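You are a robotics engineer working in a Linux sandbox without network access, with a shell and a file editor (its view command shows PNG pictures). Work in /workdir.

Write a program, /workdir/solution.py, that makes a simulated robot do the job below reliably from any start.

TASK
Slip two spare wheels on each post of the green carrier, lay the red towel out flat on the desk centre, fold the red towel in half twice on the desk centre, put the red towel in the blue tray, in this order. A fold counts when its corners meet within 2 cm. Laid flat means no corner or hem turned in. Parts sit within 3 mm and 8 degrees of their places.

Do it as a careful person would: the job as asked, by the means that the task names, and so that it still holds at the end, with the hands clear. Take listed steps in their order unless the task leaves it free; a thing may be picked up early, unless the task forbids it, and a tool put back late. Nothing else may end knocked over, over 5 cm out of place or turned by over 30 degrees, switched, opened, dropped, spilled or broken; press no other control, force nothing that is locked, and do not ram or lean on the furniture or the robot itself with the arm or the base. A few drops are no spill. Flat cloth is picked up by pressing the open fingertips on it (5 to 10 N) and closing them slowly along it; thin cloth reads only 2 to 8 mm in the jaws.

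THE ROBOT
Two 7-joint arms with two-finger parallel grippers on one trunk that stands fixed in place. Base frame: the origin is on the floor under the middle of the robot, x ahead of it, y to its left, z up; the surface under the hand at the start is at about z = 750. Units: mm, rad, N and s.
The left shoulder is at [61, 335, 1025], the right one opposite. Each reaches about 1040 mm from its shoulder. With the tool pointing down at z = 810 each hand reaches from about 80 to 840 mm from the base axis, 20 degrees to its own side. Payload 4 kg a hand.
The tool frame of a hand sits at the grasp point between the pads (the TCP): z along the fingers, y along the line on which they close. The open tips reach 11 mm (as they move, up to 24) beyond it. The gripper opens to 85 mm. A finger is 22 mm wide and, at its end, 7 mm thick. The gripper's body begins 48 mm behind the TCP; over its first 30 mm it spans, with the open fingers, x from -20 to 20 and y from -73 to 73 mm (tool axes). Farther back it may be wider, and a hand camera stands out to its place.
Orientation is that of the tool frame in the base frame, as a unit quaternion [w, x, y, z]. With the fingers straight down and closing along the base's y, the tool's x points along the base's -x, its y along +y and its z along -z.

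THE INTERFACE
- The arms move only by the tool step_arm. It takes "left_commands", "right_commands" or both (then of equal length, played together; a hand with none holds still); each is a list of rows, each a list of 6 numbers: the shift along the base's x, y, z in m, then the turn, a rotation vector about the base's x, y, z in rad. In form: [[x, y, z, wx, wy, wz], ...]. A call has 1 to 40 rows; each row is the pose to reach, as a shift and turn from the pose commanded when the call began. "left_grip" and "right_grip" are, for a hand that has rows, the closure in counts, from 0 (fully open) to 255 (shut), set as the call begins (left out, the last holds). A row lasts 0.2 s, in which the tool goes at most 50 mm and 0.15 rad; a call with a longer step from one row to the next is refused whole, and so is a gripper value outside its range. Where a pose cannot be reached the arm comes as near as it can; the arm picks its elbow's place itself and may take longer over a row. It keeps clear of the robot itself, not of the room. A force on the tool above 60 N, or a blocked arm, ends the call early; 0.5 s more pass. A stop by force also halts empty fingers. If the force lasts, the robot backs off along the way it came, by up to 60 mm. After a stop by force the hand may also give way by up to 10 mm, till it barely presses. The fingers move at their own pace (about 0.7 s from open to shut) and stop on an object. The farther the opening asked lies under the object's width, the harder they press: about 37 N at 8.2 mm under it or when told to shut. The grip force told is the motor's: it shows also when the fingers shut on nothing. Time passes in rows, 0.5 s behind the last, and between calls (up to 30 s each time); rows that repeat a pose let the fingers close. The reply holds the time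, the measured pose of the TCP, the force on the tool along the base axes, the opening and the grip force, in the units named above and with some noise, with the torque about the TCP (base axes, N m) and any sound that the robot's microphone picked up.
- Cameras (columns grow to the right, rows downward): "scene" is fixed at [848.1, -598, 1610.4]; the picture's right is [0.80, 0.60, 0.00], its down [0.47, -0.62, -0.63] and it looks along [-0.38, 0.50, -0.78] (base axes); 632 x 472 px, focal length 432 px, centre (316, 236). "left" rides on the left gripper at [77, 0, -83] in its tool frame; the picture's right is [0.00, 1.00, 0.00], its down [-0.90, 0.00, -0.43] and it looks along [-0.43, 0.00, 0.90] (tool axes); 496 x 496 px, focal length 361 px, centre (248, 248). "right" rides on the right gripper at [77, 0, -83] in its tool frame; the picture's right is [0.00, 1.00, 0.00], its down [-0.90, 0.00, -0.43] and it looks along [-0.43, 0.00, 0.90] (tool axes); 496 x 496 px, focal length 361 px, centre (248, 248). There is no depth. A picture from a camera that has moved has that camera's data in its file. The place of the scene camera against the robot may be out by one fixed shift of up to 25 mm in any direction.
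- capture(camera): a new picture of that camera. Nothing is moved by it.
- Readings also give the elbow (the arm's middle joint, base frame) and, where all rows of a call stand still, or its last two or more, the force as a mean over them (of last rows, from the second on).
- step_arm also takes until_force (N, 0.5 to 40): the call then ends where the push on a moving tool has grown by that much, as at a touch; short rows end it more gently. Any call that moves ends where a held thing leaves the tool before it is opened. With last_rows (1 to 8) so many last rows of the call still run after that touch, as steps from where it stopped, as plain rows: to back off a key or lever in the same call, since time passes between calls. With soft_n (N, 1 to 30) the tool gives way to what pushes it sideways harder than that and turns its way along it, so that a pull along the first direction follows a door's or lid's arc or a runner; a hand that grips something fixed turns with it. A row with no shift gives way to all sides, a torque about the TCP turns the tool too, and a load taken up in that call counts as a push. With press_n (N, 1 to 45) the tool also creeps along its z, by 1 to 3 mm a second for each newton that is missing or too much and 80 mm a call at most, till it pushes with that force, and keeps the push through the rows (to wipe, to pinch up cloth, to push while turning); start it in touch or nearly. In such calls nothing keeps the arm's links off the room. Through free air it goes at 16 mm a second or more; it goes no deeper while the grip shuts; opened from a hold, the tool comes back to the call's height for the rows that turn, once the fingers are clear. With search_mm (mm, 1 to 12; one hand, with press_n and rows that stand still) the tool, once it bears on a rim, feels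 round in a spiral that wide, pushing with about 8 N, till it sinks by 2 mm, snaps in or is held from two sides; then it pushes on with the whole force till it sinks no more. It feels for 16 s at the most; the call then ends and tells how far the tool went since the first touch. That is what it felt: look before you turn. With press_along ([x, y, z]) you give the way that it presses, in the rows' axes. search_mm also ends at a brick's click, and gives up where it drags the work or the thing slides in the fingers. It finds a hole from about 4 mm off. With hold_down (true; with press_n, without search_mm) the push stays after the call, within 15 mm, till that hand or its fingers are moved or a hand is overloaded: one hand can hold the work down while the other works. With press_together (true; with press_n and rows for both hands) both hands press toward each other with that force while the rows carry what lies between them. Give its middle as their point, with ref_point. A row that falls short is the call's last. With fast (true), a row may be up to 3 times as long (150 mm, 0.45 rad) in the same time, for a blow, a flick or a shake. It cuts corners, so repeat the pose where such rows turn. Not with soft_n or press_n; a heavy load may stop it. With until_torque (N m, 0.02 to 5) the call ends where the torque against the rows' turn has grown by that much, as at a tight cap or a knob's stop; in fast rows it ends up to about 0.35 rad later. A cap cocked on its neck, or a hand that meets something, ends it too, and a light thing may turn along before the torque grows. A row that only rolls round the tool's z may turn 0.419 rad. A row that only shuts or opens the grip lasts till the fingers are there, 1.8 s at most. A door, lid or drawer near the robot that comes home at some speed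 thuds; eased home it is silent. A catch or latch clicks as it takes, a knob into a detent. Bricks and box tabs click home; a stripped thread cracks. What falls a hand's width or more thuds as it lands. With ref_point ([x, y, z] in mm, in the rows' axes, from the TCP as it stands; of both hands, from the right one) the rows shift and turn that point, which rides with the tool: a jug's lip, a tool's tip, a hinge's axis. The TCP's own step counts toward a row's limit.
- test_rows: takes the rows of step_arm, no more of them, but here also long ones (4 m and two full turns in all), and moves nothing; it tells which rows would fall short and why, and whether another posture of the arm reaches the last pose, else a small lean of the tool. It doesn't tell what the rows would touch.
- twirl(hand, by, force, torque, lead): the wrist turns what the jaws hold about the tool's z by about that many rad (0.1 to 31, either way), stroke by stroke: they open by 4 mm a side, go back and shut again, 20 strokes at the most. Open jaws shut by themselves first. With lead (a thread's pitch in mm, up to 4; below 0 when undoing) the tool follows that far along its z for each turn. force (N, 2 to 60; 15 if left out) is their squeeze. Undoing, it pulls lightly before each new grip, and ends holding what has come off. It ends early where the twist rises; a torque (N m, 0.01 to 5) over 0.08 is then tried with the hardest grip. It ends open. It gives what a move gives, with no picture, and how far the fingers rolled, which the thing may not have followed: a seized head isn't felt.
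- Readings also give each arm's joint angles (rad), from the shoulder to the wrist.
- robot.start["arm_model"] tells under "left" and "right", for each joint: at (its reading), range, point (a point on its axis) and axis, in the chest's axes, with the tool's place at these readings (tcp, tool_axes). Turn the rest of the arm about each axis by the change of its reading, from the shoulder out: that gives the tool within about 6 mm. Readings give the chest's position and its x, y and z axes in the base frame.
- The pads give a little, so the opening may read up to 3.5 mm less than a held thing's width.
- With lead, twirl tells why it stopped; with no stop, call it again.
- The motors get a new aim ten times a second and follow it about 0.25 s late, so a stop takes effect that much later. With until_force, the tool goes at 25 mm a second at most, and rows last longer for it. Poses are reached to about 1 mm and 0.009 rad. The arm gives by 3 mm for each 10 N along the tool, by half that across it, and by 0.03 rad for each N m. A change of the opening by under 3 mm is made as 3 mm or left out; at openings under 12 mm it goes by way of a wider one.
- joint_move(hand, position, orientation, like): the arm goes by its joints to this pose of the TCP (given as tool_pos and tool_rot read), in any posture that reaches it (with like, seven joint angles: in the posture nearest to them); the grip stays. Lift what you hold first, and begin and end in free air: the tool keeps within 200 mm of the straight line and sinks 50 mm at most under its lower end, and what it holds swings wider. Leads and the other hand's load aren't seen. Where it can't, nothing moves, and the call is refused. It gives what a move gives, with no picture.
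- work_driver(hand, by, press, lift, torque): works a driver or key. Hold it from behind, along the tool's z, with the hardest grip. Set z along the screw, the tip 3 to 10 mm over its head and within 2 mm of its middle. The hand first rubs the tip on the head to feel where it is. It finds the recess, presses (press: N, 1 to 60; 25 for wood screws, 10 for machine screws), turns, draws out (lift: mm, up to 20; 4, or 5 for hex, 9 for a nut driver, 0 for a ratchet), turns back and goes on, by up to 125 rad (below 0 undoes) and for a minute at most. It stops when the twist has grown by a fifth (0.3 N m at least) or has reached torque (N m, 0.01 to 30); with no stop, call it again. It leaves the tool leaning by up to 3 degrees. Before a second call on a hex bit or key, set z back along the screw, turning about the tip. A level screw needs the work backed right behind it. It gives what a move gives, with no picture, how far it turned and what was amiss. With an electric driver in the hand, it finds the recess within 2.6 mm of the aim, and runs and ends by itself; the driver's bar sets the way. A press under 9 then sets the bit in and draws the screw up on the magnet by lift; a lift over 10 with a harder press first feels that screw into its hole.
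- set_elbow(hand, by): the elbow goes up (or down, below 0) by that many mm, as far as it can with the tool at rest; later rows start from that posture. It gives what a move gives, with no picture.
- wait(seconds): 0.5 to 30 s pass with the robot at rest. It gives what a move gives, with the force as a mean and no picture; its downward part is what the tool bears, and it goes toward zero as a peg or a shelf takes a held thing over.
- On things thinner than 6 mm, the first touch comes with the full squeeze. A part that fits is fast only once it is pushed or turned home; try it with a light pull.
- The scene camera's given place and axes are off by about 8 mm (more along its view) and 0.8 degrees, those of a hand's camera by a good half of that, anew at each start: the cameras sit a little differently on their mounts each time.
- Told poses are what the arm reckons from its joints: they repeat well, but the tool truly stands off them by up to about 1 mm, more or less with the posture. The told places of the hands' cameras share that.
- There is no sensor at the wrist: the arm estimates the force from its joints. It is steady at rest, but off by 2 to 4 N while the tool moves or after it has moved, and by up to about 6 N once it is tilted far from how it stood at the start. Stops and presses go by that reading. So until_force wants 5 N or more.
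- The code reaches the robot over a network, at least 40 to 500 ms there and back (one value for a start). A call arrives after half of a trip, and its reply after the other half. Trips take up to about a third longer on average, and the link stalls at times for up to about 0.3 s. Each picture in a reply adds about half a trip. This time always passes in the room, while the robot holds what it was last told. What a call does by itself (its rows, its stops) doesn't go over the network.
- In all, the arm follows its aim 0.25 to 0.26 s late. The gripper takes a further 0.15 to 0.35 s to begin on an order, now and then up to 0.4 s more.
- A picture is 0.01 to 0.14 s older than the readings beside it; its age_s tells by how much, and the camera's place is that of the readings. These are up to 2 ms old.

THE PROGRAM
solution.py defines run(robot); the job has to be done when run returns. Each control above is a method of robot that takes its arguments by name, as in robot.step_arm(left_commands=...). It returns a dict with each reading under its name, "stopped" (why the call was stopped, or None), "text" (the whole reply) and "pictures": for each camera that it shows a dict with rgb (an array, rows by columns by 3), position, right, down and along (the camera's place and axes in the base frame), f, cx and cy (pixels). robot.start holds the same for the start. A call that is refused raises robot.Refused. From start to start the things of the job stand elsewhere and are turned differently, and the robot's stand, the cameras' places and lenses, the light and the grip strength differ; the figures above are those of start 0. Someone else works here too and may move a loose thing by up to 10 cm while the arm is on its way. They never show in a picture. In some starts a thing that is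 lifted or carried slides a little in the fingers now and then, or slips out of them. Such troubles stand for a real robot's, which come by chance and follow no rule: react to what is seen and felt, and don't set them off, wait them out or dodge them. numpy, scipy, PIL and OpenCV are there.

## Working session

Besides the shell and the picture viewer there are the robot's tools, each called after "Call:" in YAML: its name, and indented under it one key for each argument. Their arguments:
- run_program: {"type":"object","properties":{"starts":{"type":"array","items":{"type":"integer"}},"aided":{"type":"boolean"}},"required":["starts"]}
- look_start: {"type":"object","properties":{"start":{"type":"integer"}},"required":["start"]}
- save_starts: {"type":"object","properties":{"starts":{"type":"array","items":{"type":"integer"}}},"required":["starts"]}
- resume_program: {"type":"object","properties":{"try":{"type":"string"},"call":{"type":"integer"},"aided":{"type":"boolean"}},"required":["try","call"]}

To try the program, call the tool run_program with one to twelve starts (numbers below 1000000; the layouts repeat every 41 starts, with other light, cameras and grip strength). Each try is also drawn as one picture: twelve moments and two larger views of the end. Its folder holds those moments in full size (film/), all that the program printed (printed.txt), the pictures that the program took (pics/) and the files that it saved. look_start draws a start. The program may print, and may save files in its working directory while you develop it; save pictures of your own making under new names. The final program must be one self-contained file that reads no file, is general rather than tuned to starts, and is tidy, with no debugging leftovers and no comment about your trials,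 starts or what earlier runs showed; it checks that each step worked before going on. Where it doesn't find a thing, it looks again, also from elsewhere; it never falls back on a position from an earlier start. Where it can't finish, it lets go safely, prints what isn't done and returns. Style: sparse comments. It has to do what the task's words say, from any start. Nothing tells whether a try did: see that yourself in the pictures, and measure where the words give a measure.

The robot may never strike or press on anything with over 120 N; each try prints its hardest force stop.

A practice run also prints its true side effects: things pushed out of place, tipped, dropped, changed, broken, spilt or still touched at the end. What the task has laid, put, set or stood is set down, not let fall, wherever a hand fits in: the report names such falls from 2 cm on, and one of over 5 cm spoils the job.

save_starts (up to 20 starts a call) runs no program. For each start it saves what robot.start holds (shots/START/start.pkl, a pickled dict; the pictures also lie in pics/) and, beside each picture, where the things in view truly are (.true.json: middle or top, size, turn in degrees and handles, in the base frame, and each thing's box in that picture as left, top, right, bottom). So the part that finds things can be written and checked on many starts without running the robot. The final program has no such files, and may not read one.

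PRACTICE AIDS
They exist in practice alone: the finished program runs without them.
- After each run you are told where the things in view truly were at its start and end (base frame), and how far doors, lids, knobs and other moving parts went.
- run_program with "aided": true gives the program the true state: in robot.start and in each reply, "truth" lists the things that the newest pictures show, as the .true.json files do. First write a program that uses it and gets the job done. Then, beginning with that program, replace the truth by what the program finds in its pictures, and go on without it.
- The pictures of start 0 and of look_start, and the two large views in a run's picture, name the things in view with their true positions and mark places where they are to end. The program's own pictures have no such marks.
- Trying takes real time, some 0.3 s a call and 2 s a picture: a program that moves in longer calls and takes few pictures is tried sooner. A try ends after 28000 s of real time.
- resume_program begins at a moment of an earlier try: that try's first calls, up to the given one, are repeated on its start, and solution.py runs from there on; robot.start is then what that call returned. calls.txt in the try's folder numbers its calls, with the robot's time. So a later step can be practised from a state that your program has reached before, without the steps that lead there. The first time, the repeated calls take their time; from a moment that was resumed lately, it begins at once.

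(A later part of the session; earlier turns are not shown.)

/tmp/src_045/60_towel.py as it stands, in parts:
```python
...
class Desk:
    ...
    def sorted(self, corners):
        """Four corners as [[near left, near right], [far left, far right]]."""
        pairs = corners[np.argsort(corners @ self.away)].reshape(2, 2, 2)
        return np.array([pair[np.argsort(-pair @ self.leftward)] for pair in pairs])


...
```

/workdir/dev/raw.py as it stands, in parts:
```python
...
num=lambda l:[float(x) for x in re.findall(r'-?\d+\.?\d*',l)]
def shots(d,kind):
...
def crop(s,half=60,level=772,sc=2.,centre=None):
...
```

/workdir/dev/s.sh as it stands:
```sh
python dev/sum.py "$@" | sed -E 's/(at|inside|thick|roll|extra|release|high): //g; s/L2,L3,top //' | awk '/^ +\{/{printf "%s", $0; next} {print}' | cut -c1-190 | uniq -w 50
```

Call:
run_program:
  starts: [5,26,46,67,87,108,128,149,79,86,89,84]
  aided: true

```text
start 5: the program ran to its end; ended at 521 s after 249 calls; force stops 0; side effects: none; picture: runs/063_start5/film.png
truly, at the start (base frame, mm): green wheel carrier middle [301.0, -746.0, 789.0], turned -135.0 degrees; white-rimmed spare wheel middle [182.0, -586.0, 766.0], turned -162.0 degrees; white-rimmed spare wheel middle [163.0, -668.0, 768.0], turned -135.0 degrees; white-rimmed spare wheel middle [305.0, -629.0, 767.0], turned 136.0 degrees; white-rimmed spare wheel middle [218.0, -723.0, 768.0], turned -135.0 degrees; red towel middle [459.0, -464.0, 769.0], its own corners [[468.0, -439.0, 753.0], [350.0, -452.0, 753.0], [481.0, -593.0, 753.0], [544.0, -352.0, 753.0]], 29% lying open; desk centre top [513.0, -499.0, 750.0], turned -135.0 degrees; pit tray top [708.0, -215.0, 754.0], turned -135.0 degrees; small plywood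 board middle [247.0, -693.0, 753.0], turned -135.0 degrees; wheel nut middle [283.0, -870.0, 780.0], turned -115.0 degrees; wheel nut middle [251.0, -902.0, 780.0], turned -165.0 degrees; hub carrier middle [285.0, -871.0, 766.0], turned -115.0 degrees; hub carrier middle [252.0, -904.0, 766.0], turned -165.0 degrees; model shock absorber middle [213.0, -942.0, 757.0], turned -135.0 degrees; drive shaft middle [380.0, -861.0, 753.0], turned -139.0 degrees
truly, at the end (base frame, mm): green wheel carrier middle [300.0, -746.0, 789.0], turned -135.0 degrees; white-rimmed spare wheel middle [182.0, -586.0, 766.0], turned -162.0 degrees; white-rimmed spare wheel middle [162.0, -668.0, 768.0], turned -135.0 degrees; white-rimmed spare wheel middle [300.0, -623.0, 767.0], turned 144.0 degrees; white-rimmed spare wheel middle [217.0, -723.0, 768.0], turned -135.0 degrees; red towel middle [722.0, -216.0, 772.0], its own corners [[765.0, -311.0, 778.0], [750.0, -315.0, 779.0], [760.0, -306.0, 764.0], [752.0, -308.0, 766.0]], 23% lying open; desk centre top [513.0, -499.0, 750.0], turned -135.0 degrees; pit tray top [708.0, -215.0, 754.0], turned -135.0 degrees; blue tray middle [708.0, -215.0, 765.0], turned -135.0 degrees
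truly, parts that move: shock absorber rod slides from 0 (shut) to 11 (open) mm: -0 at the start, -0 to -0 on the way, -0 at the end; right suspension arm turns from 0 (shut) to 22 (open) degrees: -0 at the start, -0 to -0 on the way, -0 at the end; crown gear turns from 0 (shut) to 360 (open) degrees: -0 at the start, -0 to -0 on the way, -0 at the end; parts scale tare button slides from 0 (shut) to 2 (open) mm: -0 at the start, -0 to -0 on the way, -0 at the end
END 520.9

start 26: the program ran to its end; ended at 544 s after 240 calls; force stops 0; side effects: none; picture: runs/063_start26/film.png
truly, at the start (base frame, mm): green wheel carrier middle [294.0, -819.0, 788.0], turned 48.0 degrees; white-rimmed spare wheel middle [251.0, -588.0, 766.0], turned -116.0 degrees; white-rimmed spare wheel middle [178.0, -688.0, 768.0], turned -50.0 degrees; white-rimmed spare wheel middle [369.0, -697.0, 768.0], turned 180.0 degrees; white-rimmed spare wheel middle [253.0, -758.0, 768.0], turned -135.0 degrees; red towel middle [493.0, -527.0, 768.0], its own corners [[509.0, -500.0, 753.0], [394.0, -458.0, 756.0], [484.0, -667.0, 754.0], [632.0, -461.0, 753.0]], 33% lying open; desk centre top [548.0, -534.0, 750.0], turned -135.0 degrees; pit tray top [716.0, -279.0, 754.0], turned -142.0 degrees; small plywood board middle [283.0, -728.0, 753.0], turned -135.0 degrees; wheel nut middle [318.0, -905.0, 780.0], turned -115.0 degrees; wheel nut middle [287.0, -937.0, 780.0], turned -165.0 degrees; hub carrier middle [321.0, -906.0, 766.0], turned -115.0 degrees; hub carrier middle [287.0, -940.0, 766.0], turned -165.0 degrees; model shock absorber middle [249.0, -977.0, 757.0], turned -135.0 degrees; shock absorber rod middle [267.0, -995.0, 757.0], slid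 to -0.0 (shut 0.0, open 11.0); model shock absorber middle [224.0, -1002.0, 757.0], turned -135.0 degrees
truly, at the end (base frame, mm): green wheel carrier middle [294.0, -819.0, 788.0], turned 48.0 degrees; white-rimmed spare wheel middle [249.0, -589.0, 766.0], turned -118.0 degrees; white-rimmed spare wheel middle [178.0, -688.0, 768.0], turned -50.0 degrees; white-rimmed spare wheel middle [368.0, -701.0, 768.0], turned 178.0 degrees; white-rimmed spare wheel middle [253.0, -758.0, 768.0], turned -135.0 degrees; red towel middle [529.0, -555.0, 768.0], its own corners [[489.0, -532.0, 757.0], [613.0, -726.0, 780.0], [584.0, -564.0, 753.0], [368.0, -419.0, 753.0]], 37% lying open; desk centre top [548.0, -534.0, 750.0], turned -135.0 degrees; pit tray top [716.0, -279.0, 754.0], turned -142.0 degrees
truly, parts that move: shock absorber rod slides from 0 (shut) to 11 (open) mm: -0 at the start, -0 to -0 on the way, -0 at the end
Not done: time
END 543.8

start 46: the program ran to its end; ended at 525 s after 218 calls; force stops 0; side effects: none; picture: runs/063_start46/film.png
truly, at the start (base frame, mm): green wheel carrier middle [301.0, -746.0, 789.0], turned -135.0 degrees; white-rimmed spare wheel middle [182.0, -586.0, 766.0], turned -162.0 degrees; white-rimmed spare wheel middle [163.0, -667.0, 768.0], turned -135.0 degrees; white-rimmed spare wheel middle [305.0, -629.0, 767.0], turned 136.0 degrees; white-rimmed spare wheel middle [218.0, -723.0, 768.0], turned -135.0 degrees; red towel middle [459.0, -464.0, 769.0], its own corners [[468.0, -439.0, 753.0], [350.0, -452.0, 753.0], [481.0, -593.0, 753.0], [544.0, -352.0, 753.0]], 29% lying open; desk centre top [513.0, -498.0, 750.0], turned -135.0 degrees; pit tray top [708.0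, -215.0, 754.0], turned -135.0 degrees
truly, at the end (base frame, mm): green wheel carrier middle [301.0, -746.0, 789.0], turned -135.0 degrees; white-rimmed spare wheel middle [182.0, -586.0, 766.0], turned -162.0 degrees; white-rimmed spare wheel middle [163.0, -667.0, 768.0], turned -135.0 degrees; white-rimmed spare wheel middle [305.0, -629.0, 767.0], turned 136.0 degrees; white-rimmed spare wheel middle [218.0, -723.0, 768.0], turned -135.0 degrees; red towel middle [569.0, -560.0, 765.0], its own corners [[391.0, -550.0, 759.0], [507.0, -672.0, 753.0], [646.0, -392.0, 759.0], [589.0, -585.0, 791.0]], 35% lying open; desk centre top [513.0, -498.0, 750.0], turned -135.0 degrees; pit tray top [708.0, -215.0, 754.0], turned -135.0 degrees
truly, parts that move: shock absorber rod slides from 0 (shut) to 11 (open) mm: -0 at the start, -0 to -0 on the way, -0 at the end
Not done: time
END 524.9

start 67: the program ran to its end; ended at 621 s after 293 calls; force stops 0; side effects: none; picture: runs/063_start67/film.png
truly, at the start (base frame, mm): green wheel carrier middle [294.0, -819.0, 788.0], turned 48.0 degrees; white-rimmed spare wheel middle [251.0, -588.0, 766.0], turned -116.0 degrees; white-rimmed spare wheel middle [178.0, -688.0, 768.0], turned -50.0 degrees; white-rimmed spare wheel middle [369.0, -697.0, 768.0], turned 180.0 degrees; white-rimmed spare wheel middle [253.0, -758.0, 768.0], turned -135.0 degrees; red towel middle [493.0, -527.0, 768.0], its own corners [[509.0, -500.0, 753.0], [394.0, -458.0, 756.0], [484.0, -667.0, 754.0], [632.0, -461.0, 753.0]], 33% lying open; desk centre top [548.0, -534.0, 750.0], turned -135.0 degrees; pit tray top [716.0, -279.0, 754.0], turned -142.0 degrees; small plywood board middle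 [283.0, -728.0, 753.0], turned -135.0 degrees; wheel nut middle [318.0, -905.0, 780.0], turned -115.0 degrees; wheel nut middle [287.0, -937.0, 780.0], turned -165.0 degrees; hub carrier middle [321.0, -906.0, 766.0], turned -115.0 degrees; blue tray middle [716.0, -279.0, 765.0], turned -142.0 degrees; hub carrier middle [287.0, -940.0, 766.0], turned -165.0 degrees
truly, at the end (base frame, mm): green wheel carrier middle [294.0, -819.0, 788.0], turned 48.0 degrees; white-rimmed spare wheel middle [249.0, -591.0, 766.0], turned -113.0 degrees; white-rimmed spare wheel middle [178.0, -688.0, 768.0], turned -50.0 degrees; white-rimmed spare wheel middle [369.0, -697.0, 768.0], turned 180.0 degrees; white-rimmed spare wheel middle [253.0, -758.0, 768.0], turned -135.0 degrees; red towel middle [725.0, -281.0, 771.0], its own corners [[743.0, -381.0, 777.0], [756.0, -375.0, 771.0], [772.0, -375.0, 772.0], [748.0, -385.0, 757.0]], 24% lying open; desk centre top [548.0, -534.0, 750.0], turned -135.0 degrees; pit tray top [716.0, -279.0, 754.0], turned -142.0 degrees; blue tray middle [716.0, -279.0, 765.0], turned -142.0 degrees
truly, parts that move: shock absorber rod slides from 0 (shut) to 11 (open) mm: -0 at the start, -0 to -0 on the way, -0 at the end; right suspension arm turns from 0 (shut) to 22 (open) degrees: -0 at the start, -0 to -0 on the way, -0 at the end; crown gear turns from 0 (shut) to 360 (open) degrees: -0 at the start, -0 to -0 on the way, -0 at the end; left suspension arm turns from 0 (shut) to 22 (open) degrees: -0 at the start, -0 to -0 on the way, -0 at the end
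END 620.9

start 87: the program ran to its end; ended at 551 s after 222 calls; force stops 0; side effects: none; picture: runs/063_start87/film.png
truly, at the start (base frame, mm): green wheel carrier middle [301.0, -746.0, 789.0], turned -135.0 degrees; white-rimmed spare wheel middle [182.0, -586.0, 766.0], turned -162.0 degrees; white-rimmed spare wheel middle [163.0, -667.0, 768.0], turned -135.0 degrees; white-rimmed spare wheel middle [305.0, -629.0, 767.0], turned 136.0 degrees; white-rimmed spare wheel middle [218.0, -723.0, 768.0], turned -135.0 degrees; red towel middle [459.0, -464.0, 769.0], its own corners [[468.0, -439.0, 753.0], [350.0, -452.0, 753.0], [481.0, -593.0, 753.0], [544.0, -352.0, 753.0]], 29% lying open; desk centre top [513.0, -498.0, 750.0], turned -135.0 degrees; pit tray top [708.0, -215.0, 754.0], turned -135.0 degrees; wheel nut middle [283.0, -870.0, 780.0], turned -115.0 degrees; wheel nut middle [251.0, -902.0, 780.0], turned -165.0 degrees; small plywood board middle [248.0, -693.0, 753.0], turned -135.0 degrees; hub carrier middle [286.0, -871.0, 766.0], turned -115.0 degrees; hub carrier middle [252.0, -904.0, 766.0], turned -165.0 degrees; model shock absorber middle [213.0, -942.0, 757.0], turned -135.0 degrees; tester switch middle [283.0, -976.0, 780.0], slid to 0.0 (shut 0.0, open 10.0); shock absorber rod middle [231.0, -960.0, 757.0], slid to -0.0 (shut 0.0, open 11.0)
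truly, at the end (base frame, mm): green wheel carrier middle [301.0, -746.0, 789.0], turned -135.0 degrees; white-rimmed spare wheel middle [182.0, -586.0, 766.0], turned -162.0 degrees; white-rimmed spare wheel middle [163.0, -667.0, 768.0], turned -135.0 degrees; white-rimmed spare wheel middle [312.0, -639.0, 767.0], turned 82.0 degrees; white-rimmed spare wheel middle [218.0, -723.0, 768.0], turned -135.0 degrees; red towel middle [465.0, -559.0, 755.0], its own corners [[327.0, -573.0, 759.0], [558.0, -702.0, 766.0], [655.0, -470.0, 753.0], [420.0, -336.0, 753.0]], 79% lying open; desk centre top [513.0, -498.0, 750.0], turned -135.0 degrees; pit tray top [708.0, -215.0, 754.0], turned -135.0 degrees
truly, parts that move: tester switch slides from 0 (shut) to 10 (open) mm: 0 at the start, 0 to 0 on the way, 0 at the end; shock absorber rod slides from 0 (shut) to 11 (open) mm: -0 at the start, -0 to -0 on the way, -0 at the end
Not done: time
END 550.9

start 108: the program ran to its end; ended at 484 s after 223 calls; force stops 0; side effects: none; picture: runs/063_start108/film.png
truly, at the start (base frame, mm): green wheel carrier middle [294.0, -819.0, 788.0], turned 48.0 degrees; white-rimmed spare wheel middle [251.0, -588.0, 766.0], turned -116.0 degrees; white-rimmed spare wheel middle [177.0, -688.0, 768.0], turned -50.0 degrees; white-rimmed spare wheel middle [369.0, -697.0, 768.0], turned 180.0 degrees; white-rimmed spare wheel middle [253.0, -758.0, 768.0], turned -135.0 degrees; red towel middle [493.0, -527.0, 768.0], its own corners [[509.0, -500.0, 753.0], [394.0, -458.0, 756.0], [484.0, -667.0, 754.0], [632.0, -461.0, 753.0]], 33% lying open; desk centre top [548.0, -534.0, 750.0], turned -135.0 degrees; pit tray top [716.0, -279.0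, 754.0], turned -142.0 degrees; small plywood board middle [283.0, -728.0, 753.0], turned -135.0 degrees; wheel nut middle [318.0, -905.0, 780.0], turned -115.0 degrees; wheel nut middle [286.0, -937.0, 780.0], turned -165.0 degrees; hub carrier middle [321.0, -906.0, 766.0], turned -115.0 degrees; hub carrier middle [287.0, -940.0, 766.0], turned -165.0 degrees; model shock absorber middle [249.0, -977.0, 757.0], turned -135.0 degrees
truly, at the end (base frame, mm): green wheel carrier middle [294.0, -819.0, 788.0], turned 48.0 degrees; white-rimmed spare wheel middle [251.0, -588.0, 766.0], turned -116.0 degrees; white-rimmed spare wheel middle [177.0, -688.0, 768.0], turned -50.0 degrees; white-rimmed spare wheel middle [369.0, -697.0, 768.0], turned 180.0 degrees; white-rimmed spare wheel middle [253.0, -758.0, 768.0], turned -135.0 degrees; red towel middle [537.0, -673.0, 762.0], its own corners [[528.0, -787.0, 760.0], [526.0, -785.0, 753.0], [490.0, -779.0, 765.0], [503.0, -782.0, 756.0]], 29% lying open; desk centre top [548.0, -534.0, 750.0], turned -135.0 degrees; pit tray top [716.0, -279.0, 754.0], turned -142.0 degrees; gearbox cover middle [641.0, -827.0, 761.0], turned 131.0 degrees; drive shaft middle [416.0, -897.0, 753.0], turned -139.0 degrees; drive shaft middle [431.0, -912.0, 753.0], turned -129.0 degrees; model rear wing middle [488.0, -983.0, 781.0], turned -51.0 degrees; hub carrier middle [321.0, -906.0, 766.0], turned -115.0 degrees; small plywood board middle [283.0, -728.0, 753.0], turned -135.0 degrees; hub carrier middle [287.0, -940.0, 766.0], turned -165.0 degrees; model car chassis middle [758.0, -929.0, 766.0], turned 136.0 degrees
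truly, parts that move: shock absorber rod slides from 0 (shut) to 11 (open) mm: -0 at the start, -0 to -0 on the way, -0 at the end; right suspension arm turns from 0 (shut) to 22 (open) degrees: -0 at the start, -0 to -0 on the way, -0 at the end
END 484.2

start 128: the program ran to its end; ended at 581 s after 239 calls; force stops 0; side effects: none; picture: runs/063_start128/film.png
truly, at the start (base frame, mm): green wheel carrier middle [301.0, -746.0, 789.0], turned -135.0 degrees; white-rimmed spare wheel middle [182.0, -586.0, 766.0], turned -162.0 degrees; white-rimmed spare wheel middle [163.0, -667.0, 768.0], turned -135.0 degrees; white-rimmed spare wheel middle [305.0, -629.0, 767.0], turned 136.0 degrees; white-rimmed spare wheel middle [218.0, -723.0, 768.0], turned -135.0 degrees; red towel middle [459.0, -464.0, 769.0], its own corners [[468.0, -439.0, 753.0], [350.0, -452.0, 753.0], [481.0, -593.0, 753.0], [544.0, -352.0, 753.0]], 29% lying open; desk centre top [513.0, -498.0, 750.0], turned -135.0 degrees; pit tray top [708.0, -215.0, 754.0], turned -135.0 degrees; small plywood board middle [248.0, -693.0, 753.0], turned -135.0 degrees; blue tray middle [708.0, -215.0, 765.0], turned -135.0 degrees; wheel nut middle [283.0, -870.0, 780.0], turned -115.0 degrees; wheel nut middle [251.0, -902.0, 780.0], turned -165.0 degrees; hub carrier middle [286.0, -871.0, 766.0], turned -115.0 degrees
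truly, at the end (base frame, mm): green wheel carrier middle [301.0, -746.0, 789.0], turned -135.0 degrees; white-rimmed spare wheel middle [182.0, -586.0, 766.0], turned -162.0 degrees; white-rimmed spare wheel middle [163.0, -667.0, 768.0], turned -135.0 degrees; white-rimmed spare wheel middle [305.0, -629.0, 767.0], turned 136.0 degrees; white-rimmed spare wheel middle [218.0, -723.0, 768.0], turned -135.0 degrees; red towel middle [551.0, -521.0, 757.0], its own corners [[710.0, -451.0, 756.0], [452.0, -392.0, 753.0], [356.0, -556.0, 753.0], [561.0, -737.0, 759.0]], 69% lying open; desk centre top [513.0, -498.0, 750.0], turned -135.0 degrees; pit tray top [708.0, -215.0, 754.0], turned -135.0 degrees
truly, parts that move: shock absorber rod slides from 0 (shut) to 11 (open) mm: -0 at the start, -0 to -0 on the way, -0 at the end; tester knob turns from 0 (shut) to 135 (open) degrees: 45 at the start, 45 to 45 on the way, 45 at the end; right suspension arm turns from 0 (shut) to 22 (open) degrees: -0 at the start, -0 to -0 on the way, -0 at the end; pinion shaft turns from 0 (shut) to 360 (open) degrees: -0 at the start, -0 to -0 on the way, -0 at the end; crown gear turns from 0 (shut) to 360 (open) degrees: -0 at the start, -0 to -0 on the way, -0 at the end
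Not done: time
END 580.6

start 149: the program ran to its end; ended at 600 s after 251 calls; force stops 0; side effects: none; picture: runs/063_start149/film.png
truly, at the start (base frame, mm): green wheel carrier middle [294.0, -819.0, 788.0], turned 48.0 degrees; white-rimmed spare wheel middle [251.0, -588.0, 766.0], turned -116.0 degrees; white-rimmed spare wheel middle [178.0, -688.0, 768.0], turned -50.0 degrees; white-rimmed spare wheel middle [369.0, -697.0, 768.0], turned 180.0 degrees; white-rimmed spare wheel middle [253.0, -758.0, 768.0], turned -135.0 degrees; red towel middle [493.0, -527.0, 768.0], its own corners [[509.0, -500.0, 753.0], [394.0, -458.0, 756.0], [484.0, -667.0, 754.0], [632.0, -461.0, 753.0]], 33% lying open; desk centre top [548.0, -534.0, 750.0], turned -135.0 degrees; pit tray top [716.0, -279.0, 754.0], turned -142.0 degrees; small plywood board middle [283.0, -728.0, 753.0], turned -135.0 degrees; wheel nut middle [318.0, -905.0, 780.0], turned -115.0 degrees; wheel nut middle [287.0, -937.0, 780.0], turned -165.0 degrees; hub carrier middle [321.0, -906.0, 766.0], turned -115.0 degrees; hub carrier middle [287.0, -940.0, 766.0], turned -165.0 degrees; model shock absorber middle [249.0, -977.0, 757.0], turned -135.0 degrees; shock absorber rod middle [267.0, -995.0, 757.0], slid to -0.0 (shut 0.0, open 11.0); model shock absorber middle [224.0, -1002.0, 757.0], turned -135.0 degrees
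truly, at the end (base frame, mm): green wheel carrier middle [294.0, -819.0, 788.0], turned 48.0 degrees; white-rimmed spare wheel middle [251.0, -588.0, 766.0], turned -116.0 degrees; white-rimmed spare wheel middle [178.0, -688.0, 768.0], turned -50.0 degrees; white-rimmed spare wheel middle [369.0, -697.0, 768.0], turned 180.0 degrees; white-rimmed spare wheel middle [253.0, -758.0, 768.0], turned -135.0 degrees; red towel middle [727.0, -276.0, 771.0], its own corners [[746.0, -378.0, 777.0], [763.0, -372.0, 774.0], [759.0, -373.0, 764.0], [751.0, -382.0, 757.0]], 24% lying open; desk centre top [548.0, -534.0, 750.0], turned -135.0 degrees; pit tray top [716.0, -279.0, 754.0], turned -142.0 degrees; blue tray middle [716.0, -279.0, 765.0], turned -142.0 degrees
truly, parts that move: shock absorber rod slides from 0 (shut) to 11 (open) mm: -0 at the start, -0 to -0 on the way, -0 at the end; parts scale tare button slides from 0 (shut) to 2 (open) mm: -0 at the start, -0 to -0 on the way, -0 at the end
END 599.8

start 79: the program ran to its end; ended at 528 s after 255 calls; force stops 0; side effects: none; picture: runs/063_start79/film.png
truly, at the start (base frame, mm): green wheel carrier middle [716.0, -325.0, 789.0], turned -94.0 degrees; white-rimmed spare wheel middle [566.0, -273.0, 768.0], turned -94.0 degrees; white-rimmed spare wheel middle [561.0, -357.0, 768.0], turned -94.0 degrees; white-rimmed spare wheel middle [644.0, -278.0, 768.0], turned -94.0 degrees; white-rimmed spare wheel middle [637.0, -386.0, 768.0], turned 103.0 degrees; red towel middle [761.0, -7.0, 770.0], its own corners [[756.0, 18.0, 753.0], [658.0, -53.0, 757.0], [866.0, -93.0, 753.0], [750.0, 137.0, 760.0]], 28% lying open; desk centre top [715.0, 10.0, 750.0],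 turned -90.0 degrees; pit tray top [649.0, 374.0, 754.0], turned -90.0 degrees; small plywood board middle [641.0, -320.0, 753.0], turned -94.0 degrees
truly, at the end (base frame, mm): green wheel carrier middle [716.0, -325.0, 789.0], turned -94.0 degrees; white-rimmed spare wheel middle [566.0, -273.0, 768.0], turned -94.0 degrees; white-rimmed spare wheel middle [561.0, -357.0, 768.0], turned -94.0 degrees; white-rimmed spare wheel middle [644.0, -278.0, 768.0], turned -94.0 degrees; white-rimmed spare wheel middle [637.0, -386.0, 768.0], turned 103.0 degrees; red towel middle [698.0, -111.0, 762.0], its own corners [[635.0, -17.0, 753.0], [624.0, -167.0, 753.0], [930.0, -121.0, 764.0], [777.0, -115.0, 753.0]], 44% lying open; desk centre top [715.0, 10.0, 750.0], turned -90.0 degrees; pit tray top [649.0, 374.0, 754.0], turned -90.0 degrees; blue tray middle [649.0, 374.0, 765.0], turned -90.0 degrees
truly, parts that move: shock absorber rod slides from 0 (shut) to 11 (open) mm: -0 at the start, -0 to -0 on the way, -0 at the end; tester knob turns from 0 (shut) to 135 (open) degrees: 45 at the start, 45 to 45 on the way, 45 at the end; right suspension arm turns from 0 (shut) to 22 (open) degrees: -0 at the start, -0 to -0 on the way, -0 at the end; parts scale tare button slides from 0 (shut) to 2 (open) mm: -0 at the start, -0 to -0 on the way, -0 at the end; pinion shaft turns from 0 (shut) to 360 (open) degrees: -0 at the start, -0 to -0 on the way, -0 at the end; crown gear turns from 0 (shut) to 360 (open) degrees: -0 at the start, -0 to -0 on the way, -0 at the end
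Not done: time
END 528.3

start 86: the program ran to its end; ended at 566 s after 253 calls; force stops 0; side effects: none; picture: runs/063_start86/film.png
truly, at the start (base frame, mm): green wheel carrier middle [635.0, -366.0, 789.0], turned -89.0 degrees; white-rimmed spare wheel middle [487.0, -287.0, 768.0], turned 3.0 degrees; white-rimmed spare wheel middle [460.0, -378.0, 768.0], turned -7.0 degrees; white-rimmed spare wheel middle [559.0, -326.0, 768.0], turned -89.0 degrees; white-rimmed spare wheel middle [561.0, -410.0, 768.0], turned -89.0 degrees; red towel middle [592.0, 6.0, 769.0], its own corners [[580.0, 37.0, 753.0], [491.0, -46.0, 756.0], [702.0, -68.0, 753.0], [602.0, 149.0, 753.0]], 29% lying open; desk centre top [615.0, -40.0, 750.0], turned -90.0 degrees; pit tray top [547.0, 344.0, 754.0], turned -90.0 degrees; small plywood board middle [560.0, -368.0, 753.0], turned -89.0 degrees; blue tray middle [547.0, 344.0, 765.0], turned -90.0 degrees
truly, at the end (base frame, mm): green wheel carrier middle [635.0, -366.0, 789.0], turned -89.0 degrees; white-rimmed spare wheel middle [487.0, -287.0, 768.0], turned 3.0 degrees; white-rimmed spare wheel middle [561.0, -410.0, 768.0], turned -89.0 degrees; red towel middle [596.0, -40.0, 756.0], its own corners [[674.0, 102.0, 753.0], [703.0, -162.0, 753.0], [706.0, -159.0, 762.0], [668.0, 109.0, 754.0]], 51% lying open; desk centre top [615.0, -40.0, 750.0], turned -90.0 degrees; pit tray top [547.0, 344.0, 754.0], turned -90.0 degrees; gearbox cover middle [888.0, -182.0, 761.0], turned 176.0 degrees; small plywood board middle [560.0, -368.0, 753.0], turned -89.0 degrees; 2 mm black hex key middle [850.0, 75.0, 751.0], turned -102.0 degrees; drive shaft middle [778.0, -390.0, 753.0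], turned -94.0 degrees; drive shaft middle [800.0, -390.0, 753.0], turned -84.0 degrees; model rear wing middle [890.0, -400.0, 781.0], turned -6.0 degrees; hub carrier middle [718.0, -464.0, 766.0], turned -70.0 degrees; model car chassis middle [1043.0, -171.0, 766.0], turned -179.0 degrees; hub carrier middle [717.0, -511.0, 766.0], turned -120.0 degrees
truly, parts that move: parts scale tare button slides from 0 (shut) to 2 (open) mm: -0 at the start, -0 to -0 on the way, -0 at the end; right suspension arm turns from 0 (shut) to 22 (open) degrees: -0 at the start, -0 to -0 on the way, -0 at the end
END 565.4

start 89: the program ran to its end; ended at 450 s after 217 calls; force stops 0; side effects: none; picture: runs/063_start89/film.png
truly, at the start (base frame, mm): green wheel carrier middle [690.0, -315.0, 789.0], turned -90.0 degrees; white-rimmed spare wheel middle [513.0, -225.0, 766.0], turned -133.0 degrees; white-rimmed spare wheel middle [537.0, -357.0, 768.0], turned -90.0 degrees; white-rimmed spare wheel middle [615.0, -273.0, 768.0], turned -90.0 degrees; white-rimmed spare wheel middle [615.0, -357.0, 768.0], turned -90.0 degrees; red towel middle [629.0, -11.0, 768.0], its own corners [[595.0, 52.0, 754.0], [535.0, -76.0, 753.0], [728.0, -97.0, 753.0], [627.0, 136.0, 753.0]], 31% lying open; desk centre top [665.0, 10.0, 750.0], turned -90.0 degrees; pit tray top [602.0, 343.0, 754.0], turned -92.0 degrees; small plywood board middle [615.0, -315.0, 753.0], turned -90.0 degrees; wheel nut middle [765.0, -415.0, 780.0], turned -70.0 degrees; blue tray middle [602.0, 343.0, 765.0], turned -92.0 degrees; wheel nut middle [765.0, -460.0, 780.0], turned -120.0 degrees; hub carrier middle [768.0, -414.0, 766.0], turned -70.0 degrees
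truly, at the end (base frame, mm): green wheel carrier middle [690.0, -315.0, 789.0], turned -90.0 degrees; white-rimmed spare wheel middle [513.0, -225.0, 766.0], turned -133.0 degrees; white-rimmed spare wheel middle [537.0, -357.0, 768.0], turned -90.0 degrees; white-rimmed spare wheel middle [615.0, -273.0, 768.0], turned -90.0 degrees; white-rimmed spare wheel middle [615.0, -357.0, 768.0], turned -90.0 degrees; red towel middle [582.0, -13.0, 757.0], its own corners [[640.0, -144.0, 773.0], [625.0, 129.0, 766.0], [675.0, 117.0, 761.0], [674.0, -149.0, 767.0]], 52% lying open; desk centre top [665.0, 10.0, 750.0], turned -90.0 degrees; pit tray top [602.0, 343.0, 754.0], turned -92.0 degrees; small plywood board middle [615.0, -315.0, 753.0], turned -90.0 degrees; drive shaft middle [828.0, -340.0, 753.0], turned -94.0 degrees; drive shaft middle [850.0, -340.0, 753.0], turned -84.0 degrees; hub carrier middle [768.0, -414.0, 766.0], turned -70.0 degrees; gearbox cover middle [938.0, -132.0, 761.0], turned 176.0 degrees; blue tray middle [602.0, 343.0, 765.0], turned -92.0 degrees; model rear wing middle [940.0, -350.0, 781.0], turned -6.0 degrees
truly, parts that move: right suspension arm turns from 0 (shut) to 22 (open) degrees: -0 at the start, -0 to -0 on the way, -0 at the end; parts scale tare button slides from 0 (shut) to 2 (open) mm: -0 at the start, -0 to -0 on the way, -0 at the end; crown gear turns from 0 (shut) to 360 (open) degrees: -0 at the start, -0 to -0 on the way, -0 at the end; pinion shaft turns from 0 (shut) to 360 (open) degrees: -0 at the start, -0 to -0 on the way, -0 at the end
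END 449.9

start 84: the program ran to its end; ended at 593 s after 297 calls; force stops 0; side effects: none; picture: runs/063_start84/film.png
truly, at the start (base frame, mm): green wheel carrier middle [679.0, -324.0, 789.0], turned -80.0 degrees; white-rimmed spare wheel middle [535.0, -349.0, 768.0], turned 3.0 degrees; white-rimmed spare wheel middle [528.0, -427.0, 768.0], turned 77.0 degrees; white-rimmed spare wheel middle [598.0, -295.0, 768.0], turned -80.0 degrees; white-rimmed spare wheel middle [612.0, -378.0, 768.0], turned -80.0 degrees; red towel middle [638.0, 28.0, 769.0], its own corners [[626.0, 72.0, 753.0], [529.0, -14.0, 759.0], [742.0, -64.0, 753.0], [630.0, 166.0, 753.0]], 29% lying open; desk centre top [665.0, -40.0, 750.0], turned -90.0 degrees; pit tray top [595.0, 316.0, 754.0], turned -91.0 degrees; small plywood board middle [605.0, -337.0, 753.0], turned -80.0 degrees
truly, at the end (base frame, mm): green wheel carrier middle [679.0, -324.0, 789.0], turned -80.0 degrees; white-rimmed spare wheel middle [535.0, -349.0, 768.0], turned 3.0 degrees; white-rimmed spare wheel middle [528.0, -427.0, 768.0], turned 77.0 degrees; white-rimmed spare wheel middle [598.0, -295.0, 768.0], turned -80.0 degrees; white-rimmed spare wheel middle [612.0, -378.0, 768.0], turned -80.0 degrees; red towel middle [596.0, 315.0, 767.0], its own corners [[691.0, 372.0, 763.0], [694.0, 373.0, 771.0], [690.0, 360.0, 775.0], [690.0, 370.0, 757.0]], 26% lying open; desk centre top [665.0, -40.0, 750.0], turned -90.0 degrees; pit tray top [595.0, 316.0, 754.0], turned -91.0 degrees; blue tray middle [595.0, 316.0, 765.0], turned -91.0 degrees; instruction sheet middle [585.0, 700.0, 750.0], its own corners [[473.0, 762.0, 750.0], [488.0, 615.0, 750.0],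 [697.0, 637.0, 750.0], [682.0, 784.0, 750.0]], 100% lying open
truly, parts that move: shock absorber rod slides from 0 (shut) to 11 (open) mm: -0 at the start, -0 to -0 on the way, -0 at the end; right suspension arm turns from 0 (shut) to 22 (open) degrees: -0 at the start, -0 to -0 on the way, -0 at the end; parts scale tare button slides from 0 (shut) to 2 (open) mm: -0 at the start, -0 to -0 on the way, -0 at the end
END 592.8
```

```bash
cd /workdir; cp /tmp/solution_061.py solution.py; bash dev/s.sh 063 | sed -E 's/ +/ /g' | cut -c1-170; cat > dev/plans2.py <<'E'
import cv2,glob,numpy as np,sys
run=sys.argv[1]; n=14; rows=[]
for s in sys.argv[2:]:
    F=sorted(glob.glob(f'/workdir/runs/{run}_start{s}/plan_*.jpg'))
    ims=[cv2.putText(cv2.resize(cv2.imread(f),(140,140),interpolation=cv2.INTER_AREA),s+' '+f[-9:-5],(3,12),0,.4,(255,0,0),1) for f in F]
    ims+=[ims[0]*0]*(-len(ims)%n)
    rows+=[np.hstack(ims[i:i+n]) for i in range(0,len(ims),n)]
cv2.imwrite('/tmp/a.png',np.vstack(rows))
E
python dev/plans2.py 063 5 46 87 128 26 67 108 149 79
```

```text
== 5 rounds 222r222
 f1 target [4,-2] source [-7,12] jaws 4 4 dims [403,399,135,133] has gap [18. 8.]
 seco MAX 18 jaws 6 [[5,1],[0,6],[12,-8]] z [3,8,22,22] dims [187,203,140,144] has gap [17. 9.]
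 stow MAX 16 jaws 16 [[7,-4],[0,7],[13,0]] z [14,16,28,29] dims [176,197,145,119] has gap [18.] in tray [115. 83.] 
== 26 
 rounds 2rrr2rr2r2rr unfinished
== 46 
 rounds 222rr2rrrrr unfinished
== 67 rounds 2rr222r222
 f1 target [-17,4] source [-7,25] jaws 4 4 dims [405,403,136,139] has gap [25. 24.]
 seco MAX 24 jaws 7 [[-17,3],[-6,-9],[1,-13]] z [4,11,13,30] dims [194,197,155,142] has gap [12. 12.]
 stow MAX 30 jaws 17 [[-24,9],[-13,-2],[1,-6]] z [7,22,21,27] dims [183,199,163,128] NOT gap [10.] in tray [112. 88.] 
== 79 rounds 22
 f1 target [-3,8] source [5,11] jaws 5 4 dims [186,186,280,278] has gap [ 4. 12.]
 seco MAX 23 jaws 13 9 [[-2,9],[3,7],[-7,-14]] z [3,9,20,26] dims [198,197,132,145] has gap [20. 12.]
 stow MAX 24 jaws 18 [[0,8],[8,6],[4,-15]] z [7,13,20,31] dims [187,189,138,108] NOT gap [21.] in tray [112. 82.] 
 rounds l2l2222 unfinished
== 84 rounds 2
 first_fold False jaws 3 4 rounds 2
 f1 target [-3,9] source [8,17] jaws 4 4 dims [185,184,280,282] has gap [ 2. 18.]
 seco MAX 13 jaws 6 7 [[-1,10],[-1,13],[-11,6]] z [3,9,15,28] dims [194,198,136,140] has gap [8. 6.]
 stow MAX 39 jaws 16 [[-2,34],[0,36],[-14,36]] z [7,19,26,30] dims [184,198,139,140] has gap [13.] in tray [105. 82.] rounds 222
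 f1 target [1,7] source [-1,14] jaws 4 4 dims [197,198,278,278] has gap [ 4. 12.]
 seco MAX 20 jaws 6 8 [[0,7],[3,10],[1,-10]] z [3,8,13,29] dims [188,186,136,146] has gap [19. 11.]
 stow MAX 13 jaws 16 [[1,2],[4,3],[0,-10]] z [7,13,21,25] dims [198,202,131,127] has gap [12.] in tray [105. 75.] 
== 86 rounds 22
 f1 target [-1,7] source [3,13] jaws 4 4 dims [185,185,278,281] has gap [ 3. 14.]
 seco MAX 13 jaws 7 9 [[-1,8],[4,7],[-1,-5]] z [3,9,15,27] dims [196,198,135,143] has gap [9. 6.]
 stow MAX 13 jaws 21 [[1,-1],[7,-1],[5,-12]] z [7,13,18,25] dims [193,196,137,124] has gap [11.] in tray [104. 73.] rounds 2222
 f1 target [-4,8] source [4,13] jaws 6 4 dims [186,185,279,274] has gap [ 8. 14.]
 second_fold False jaws 5 9 
== 87 
 rounds 22222r222 unfinished
== 89 rounds 222
 f1 target [0,8] source [6,12] jaws 4 4 dims [187,186,278,280] has gap [ 6. 14.]
 seco MAX 116 jaws 6 8 [[1,8],[4,12],[-24,-101]] z [3,9,21,33] dims [188,202,132,148] NOT gap [ 5. 11.]
 stow MAX 114 jaws 17 [[2,10],[11,15],[-17,-96]] z [7,11,16,39] dims [184,196,136,119] has gap [4.] in tray [106. 91.] rounds 22
 f1 target [-50,13] source [-34,6] jaws 4 4 dims [191,183,281,276] has gap [55. 74.] 
== 108 rounds 2rrrrr22
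 f1 target [-1,3] source [-3,18] jaws 4 3 dims [402,403,136,133] has gap [10. 16.]
 seco MAX 39 jaws 8 [[0,3],[15,-18],[23,-28]] z [3,10,6,15] dims [181,191,144,162] NOT gap [38. 35.] 
== 128 
 rounds 2rrrr222r2 unfinished
== 149 rounds 2rrr222
 f1 target [-2,-4] source [-19,20] jaws 2 3 dims [400,397,137,133] has gap [ 4. 22.]
 seco MAX 18 jaws 6 [[-3,-4],[-13,0],[0,-12]] z [3,9,15,32] dims [186,199,153,139] has gap [18. 17.]
 stow MAX 18 jaws 18 [[-12,-2],[-16,0],[1,-6]] z [7,14,24,27] dims [173,203,156,118] has gap [8.] in tray [111. 83.] 
```

View /tmp/a.png

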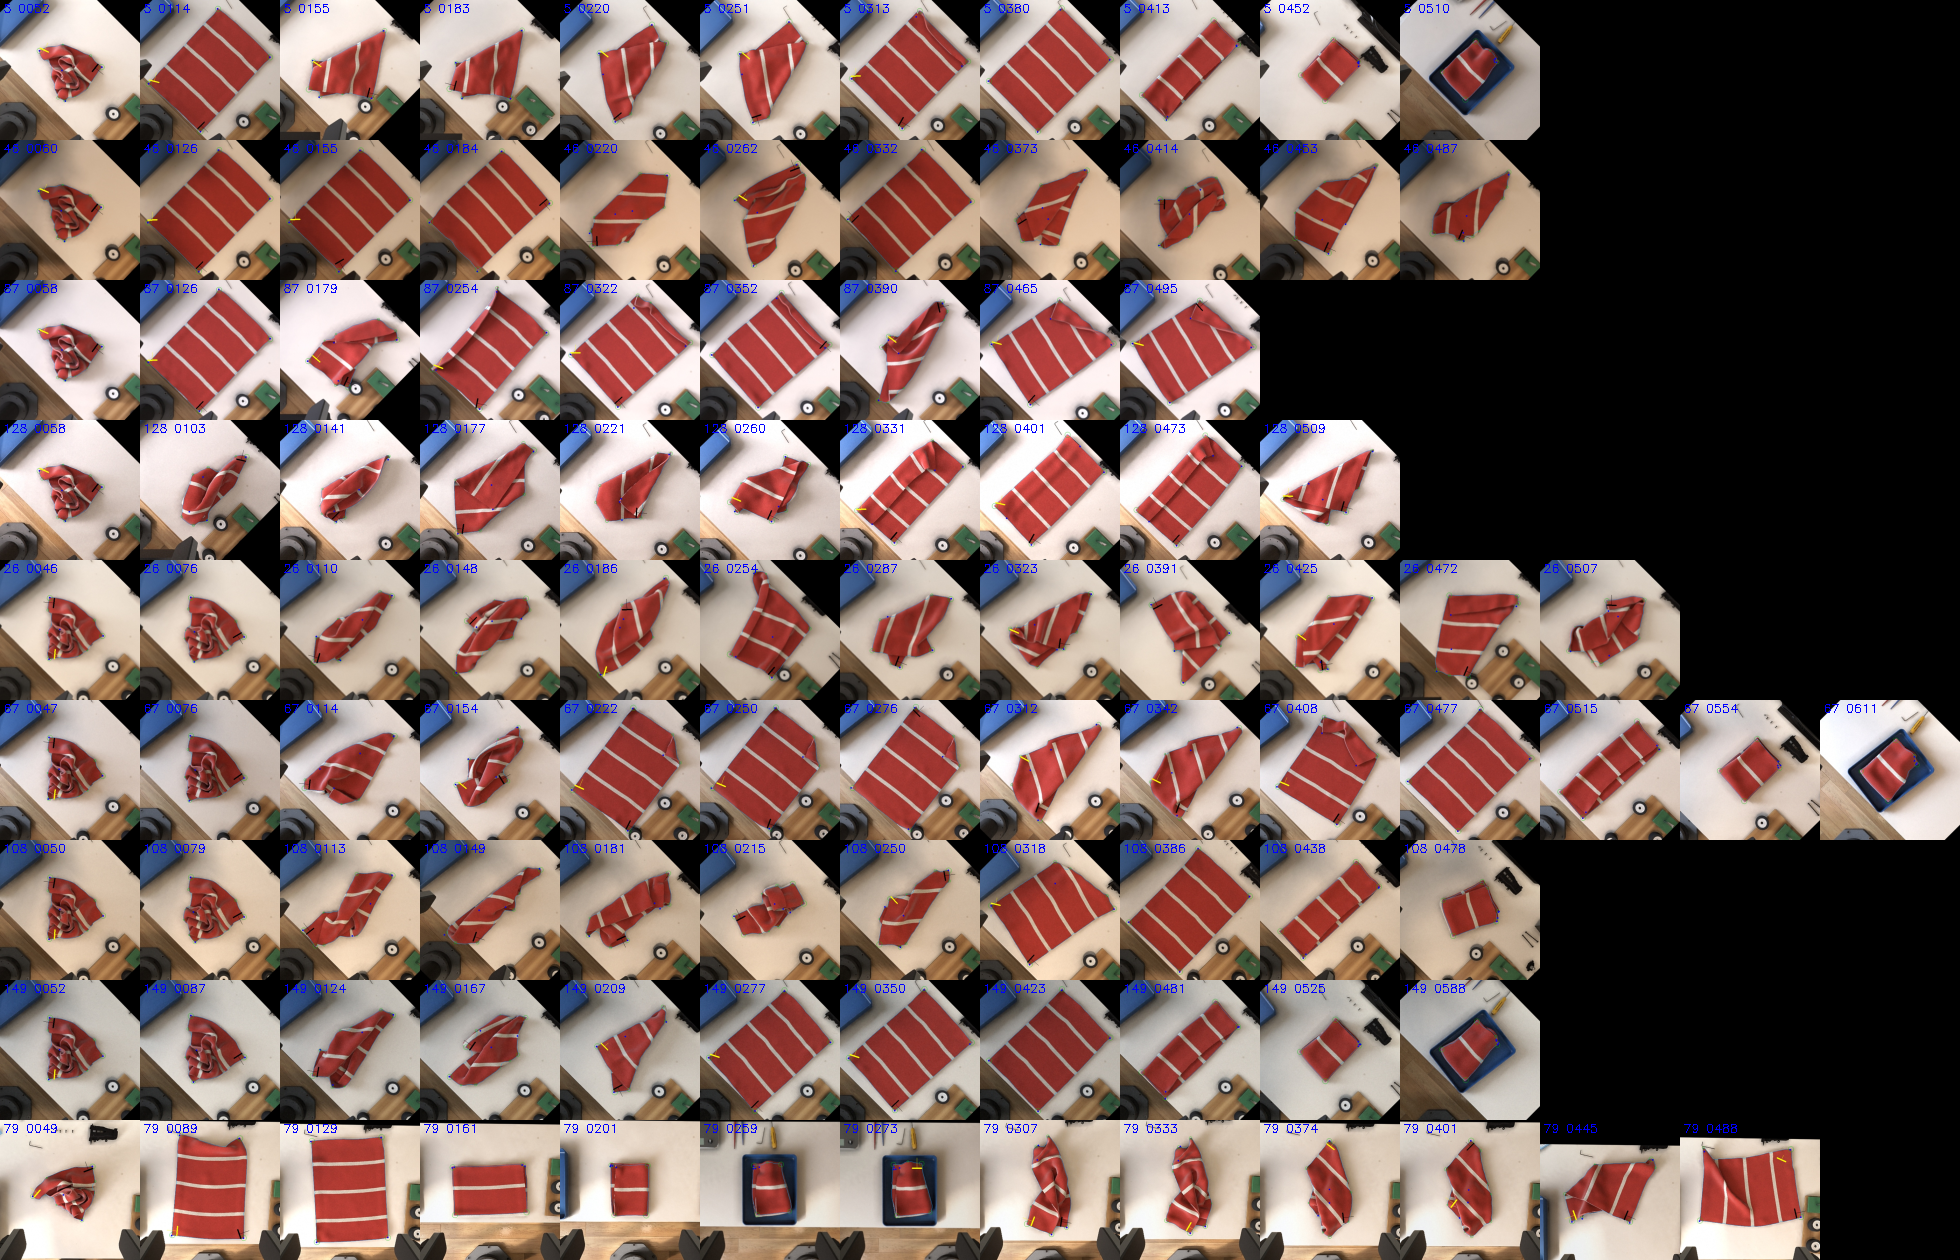

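```bash
cd /workdir; for s in 5 46 87 149 67 108; do echo "== $s"; grep "^shape 3\|^placed\|^hem\|^pinched\|^laid" runs/063_start$s/log.txt | awk '/^shape/{ if ($NF>95000) print; next} {print}' | cut -c1-110 | head -16; done; grep "^shape 18" runs/063_start89/log.txt; cd dev; python - <<'E'
from raw import *
ims=[]
for d,k,i in (('063_start89','closeup desk',0),('063_start89','closeup tray',0),('063_start84','closeup desk',0),('063_start84','closeup tray',0),('063_start84','closeup tray',1),('063_start86','closeup tray',0),('063_start5','closeup tray',0),('063_start79','closeup tray',0)):
    x=shots(d,k)[i]; c=np.array(num(x['line'])[:2])
    ims.append(crop(x,half=110,sc=1.6,centre=c-65*x['A'][0]-55*x['A'][1]))
cv2.imwrite('/tmp/a.png',np.vstack([np.hstack(ims[:4]),np.hstack(ims[4:8])])[...,::-1])
E
```

```text
== 5
pinched {'left': 3.1, 'right': 4.0}
laid [2.9, 3.1] {'left': (216.79), 'right': (702.55)}
hem 216.86 231.71
shape 3 [272.87 277.01 396.38 397.61] 3.39 110235.0
placed [  -4.42  126.96    4.88 -145.75] [ 391.67  142.19  402.34 -134.61] 98.76
pinched {'left': 3.6, 'right': 3.6}
laid [0.0, 3.6] {'left': (213.38), 'right': (700.97)}
pinched {'left': 0.0, 'right': 0.0}
pinched {'right': 7.9}
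laid [6.8] {'right': (685.73)}
pinched {'left': 1.9, 'right': 4.0}
pinched {'left': 4.3, 'right': 4.0}
laid [3.1, 4.0] {'left': (216.34), 'right': (702.35)}
hem 216.15 221.14
shape 3 [275.88 278.96 364.94 376.24] 8.70 101202.0
pinched {'left': 4.0, 'right': 4.0}
== 46
pinched {'left': 4.0, 'right': 3.2}
laid [3.2, 2.9] {'left': (213.96), 'right': (701.29)}
hem 213.78 231.47
shape 3 [272.71 274.43 395.15 398.25] 3.61 110154.0
placed [  -2.86  131.58    0.32 -141.11] [ 392.24  137.56  398.54 -136.8 ] 101.59
pinched {'left': 0.8, 'right': 4.0}
shape 3 [270.89 274.08 390.96 392.51] 2.75 109622.0
placed [  -9.52  128.99   -8.18 -141.9 ] [ 382.98  132.7   382.78 -141.38] 99.78
pinched {'left': 0.0, 'right': 4.0}
shape 3 [265.97 275.02 382.02 390.08] 5.64 107201.0
placed [ -16.22  125.28  -18.86 -140.68] [ 373.86  123.38  363.01 -151.43] 94.03
pinched {'right': 4.4}
laid [4.0] {'right': (685.25)}
pinched {'right': 8.0}
laid [6.8] {'right': (685.25)}
pinched {'left': 4.0, 'right': 4.4}
== 87
pinched {'left': 2.5, 'right': 3.2}
laid [2.5, 3.2] {'left': (218.41), 'right': (704.12)}
hem 219.73 238.39
shape 3 [273.06 275.05 396.57 396.6 ] 5.30 109837.0
placed [  -2.3   127.09    1.41 -145.95] [ 394.23  134.07  397.95 -140.95] 97.42
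pinched {'left': 2.8, 'right': 4.0}
laid [0.5, 4.0] {'left': (220.93), 'right': (705.14)}
pinched {'left': 4.0, 'right': 4.8}
laid [3.2, 4.8] {'left': (213.38), 'right': (701.76)}
hem 213.76 250.38
shape 3 [240.28 252.37 392.61 394.91] 3.03 95456.0
pinched {'left': 6.0, 'right': 3.5}
laid [5.2, 3.2] {'left': (214.34), 'right': (702.24)}
hem 213.62 225.64
shape 3 [271.31 273.74 356.8  376.18] 10.83 100331.0
pinched {'left': 0.0, 'right': 4.0}
== 149
pinched {'left': 3.2, 'right': 0.0}
pinched {'right': 4.1}
laid [4.1] {'right': (641.69)}
pinched {'right': 4.3}
laid [4.3] {'right': (641.69)}
pinched {'right': 3.5}
laid [3.5] {'right': (641.69)}
pinched {'left': 3.5, 'right': 4.1}
laid [3.2, 4.1] {'left': (159.22), 'right': (654.02)}
hem 158.71 184.84
shape 3 [267.39 272.64 391.74 399.48] 3.18 108450.0
placed [  18.31  154.05   -2.97 -117.76] [ 409.32  130.26  396.06 -136.8 ] 83.31
pinched {'left': 3.5, 'right': 4.3}
laid [3.5, 4.3] {'left': (162.53), 'right': (654.79)}
hem 162.97 170.06
shape 3 [272.63 277.71 394.42 398.  ] 3.26 109469.0
== 67
pinched {'left': 0.0, 'right': 0.0}
pinched {'right': 5.3}
laid [5.3] {'right': (641.75)}
pinched {'right': 6.5}
laid [5.3] {'right': (641.75)}
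pinched {'left': 3.1, 'right': 3.6}
laid [3.1, 3.1] {'left': (160.42), 'right': (654.63)}
hem 160.89 207.76
shape 3 [272.69 274.51 394.77 399.48] 58.52 106717.0
pinched {'left': 0.0, 'right': 4.1}
shape 3 [273.09 275.63 384.07 394.39] 57.78 107047.0
pinched {'left': 0.0, 'right': 2.9}
shape 3 [273.29 276.54 387.83 394.52] 57.48 107546.0
pinched {'right': 4.1}
laid [4.1] {'right': (641.75)}
pinched {'left': 4.1, 'right': 0.0}
== 108
pinched {'left': 2.9, 'right': 0.0}
pinched {'right': 4.4}
laid [4.4] {'right': (642.20)}
pinched {'right': 4.4}
laid [4.4] {'right': (642.20)}
pinched {'right': 4.4}
laid [3.9] {'right': (642.20)}
pinched {'right': 3.1}
laid [2.9] {'right': (642.20)}
pinched {'right': 4.4}
laid [3.9] {'right': (642.20)}
pinched {'left': 4.4, 'right': 4.4}
laid [4.4, 4.4] {'left': (165.02), 'right': (655.72)}
hem 164.14 200.02
shape 3 [272.54 287.61 301.79 406.93] 14.06 98580.0
pinched {'left': 4.7, 'right': 4.4}
shape 18 [132.23 147.52 187.79 201.91] 16.34 27678.0
```

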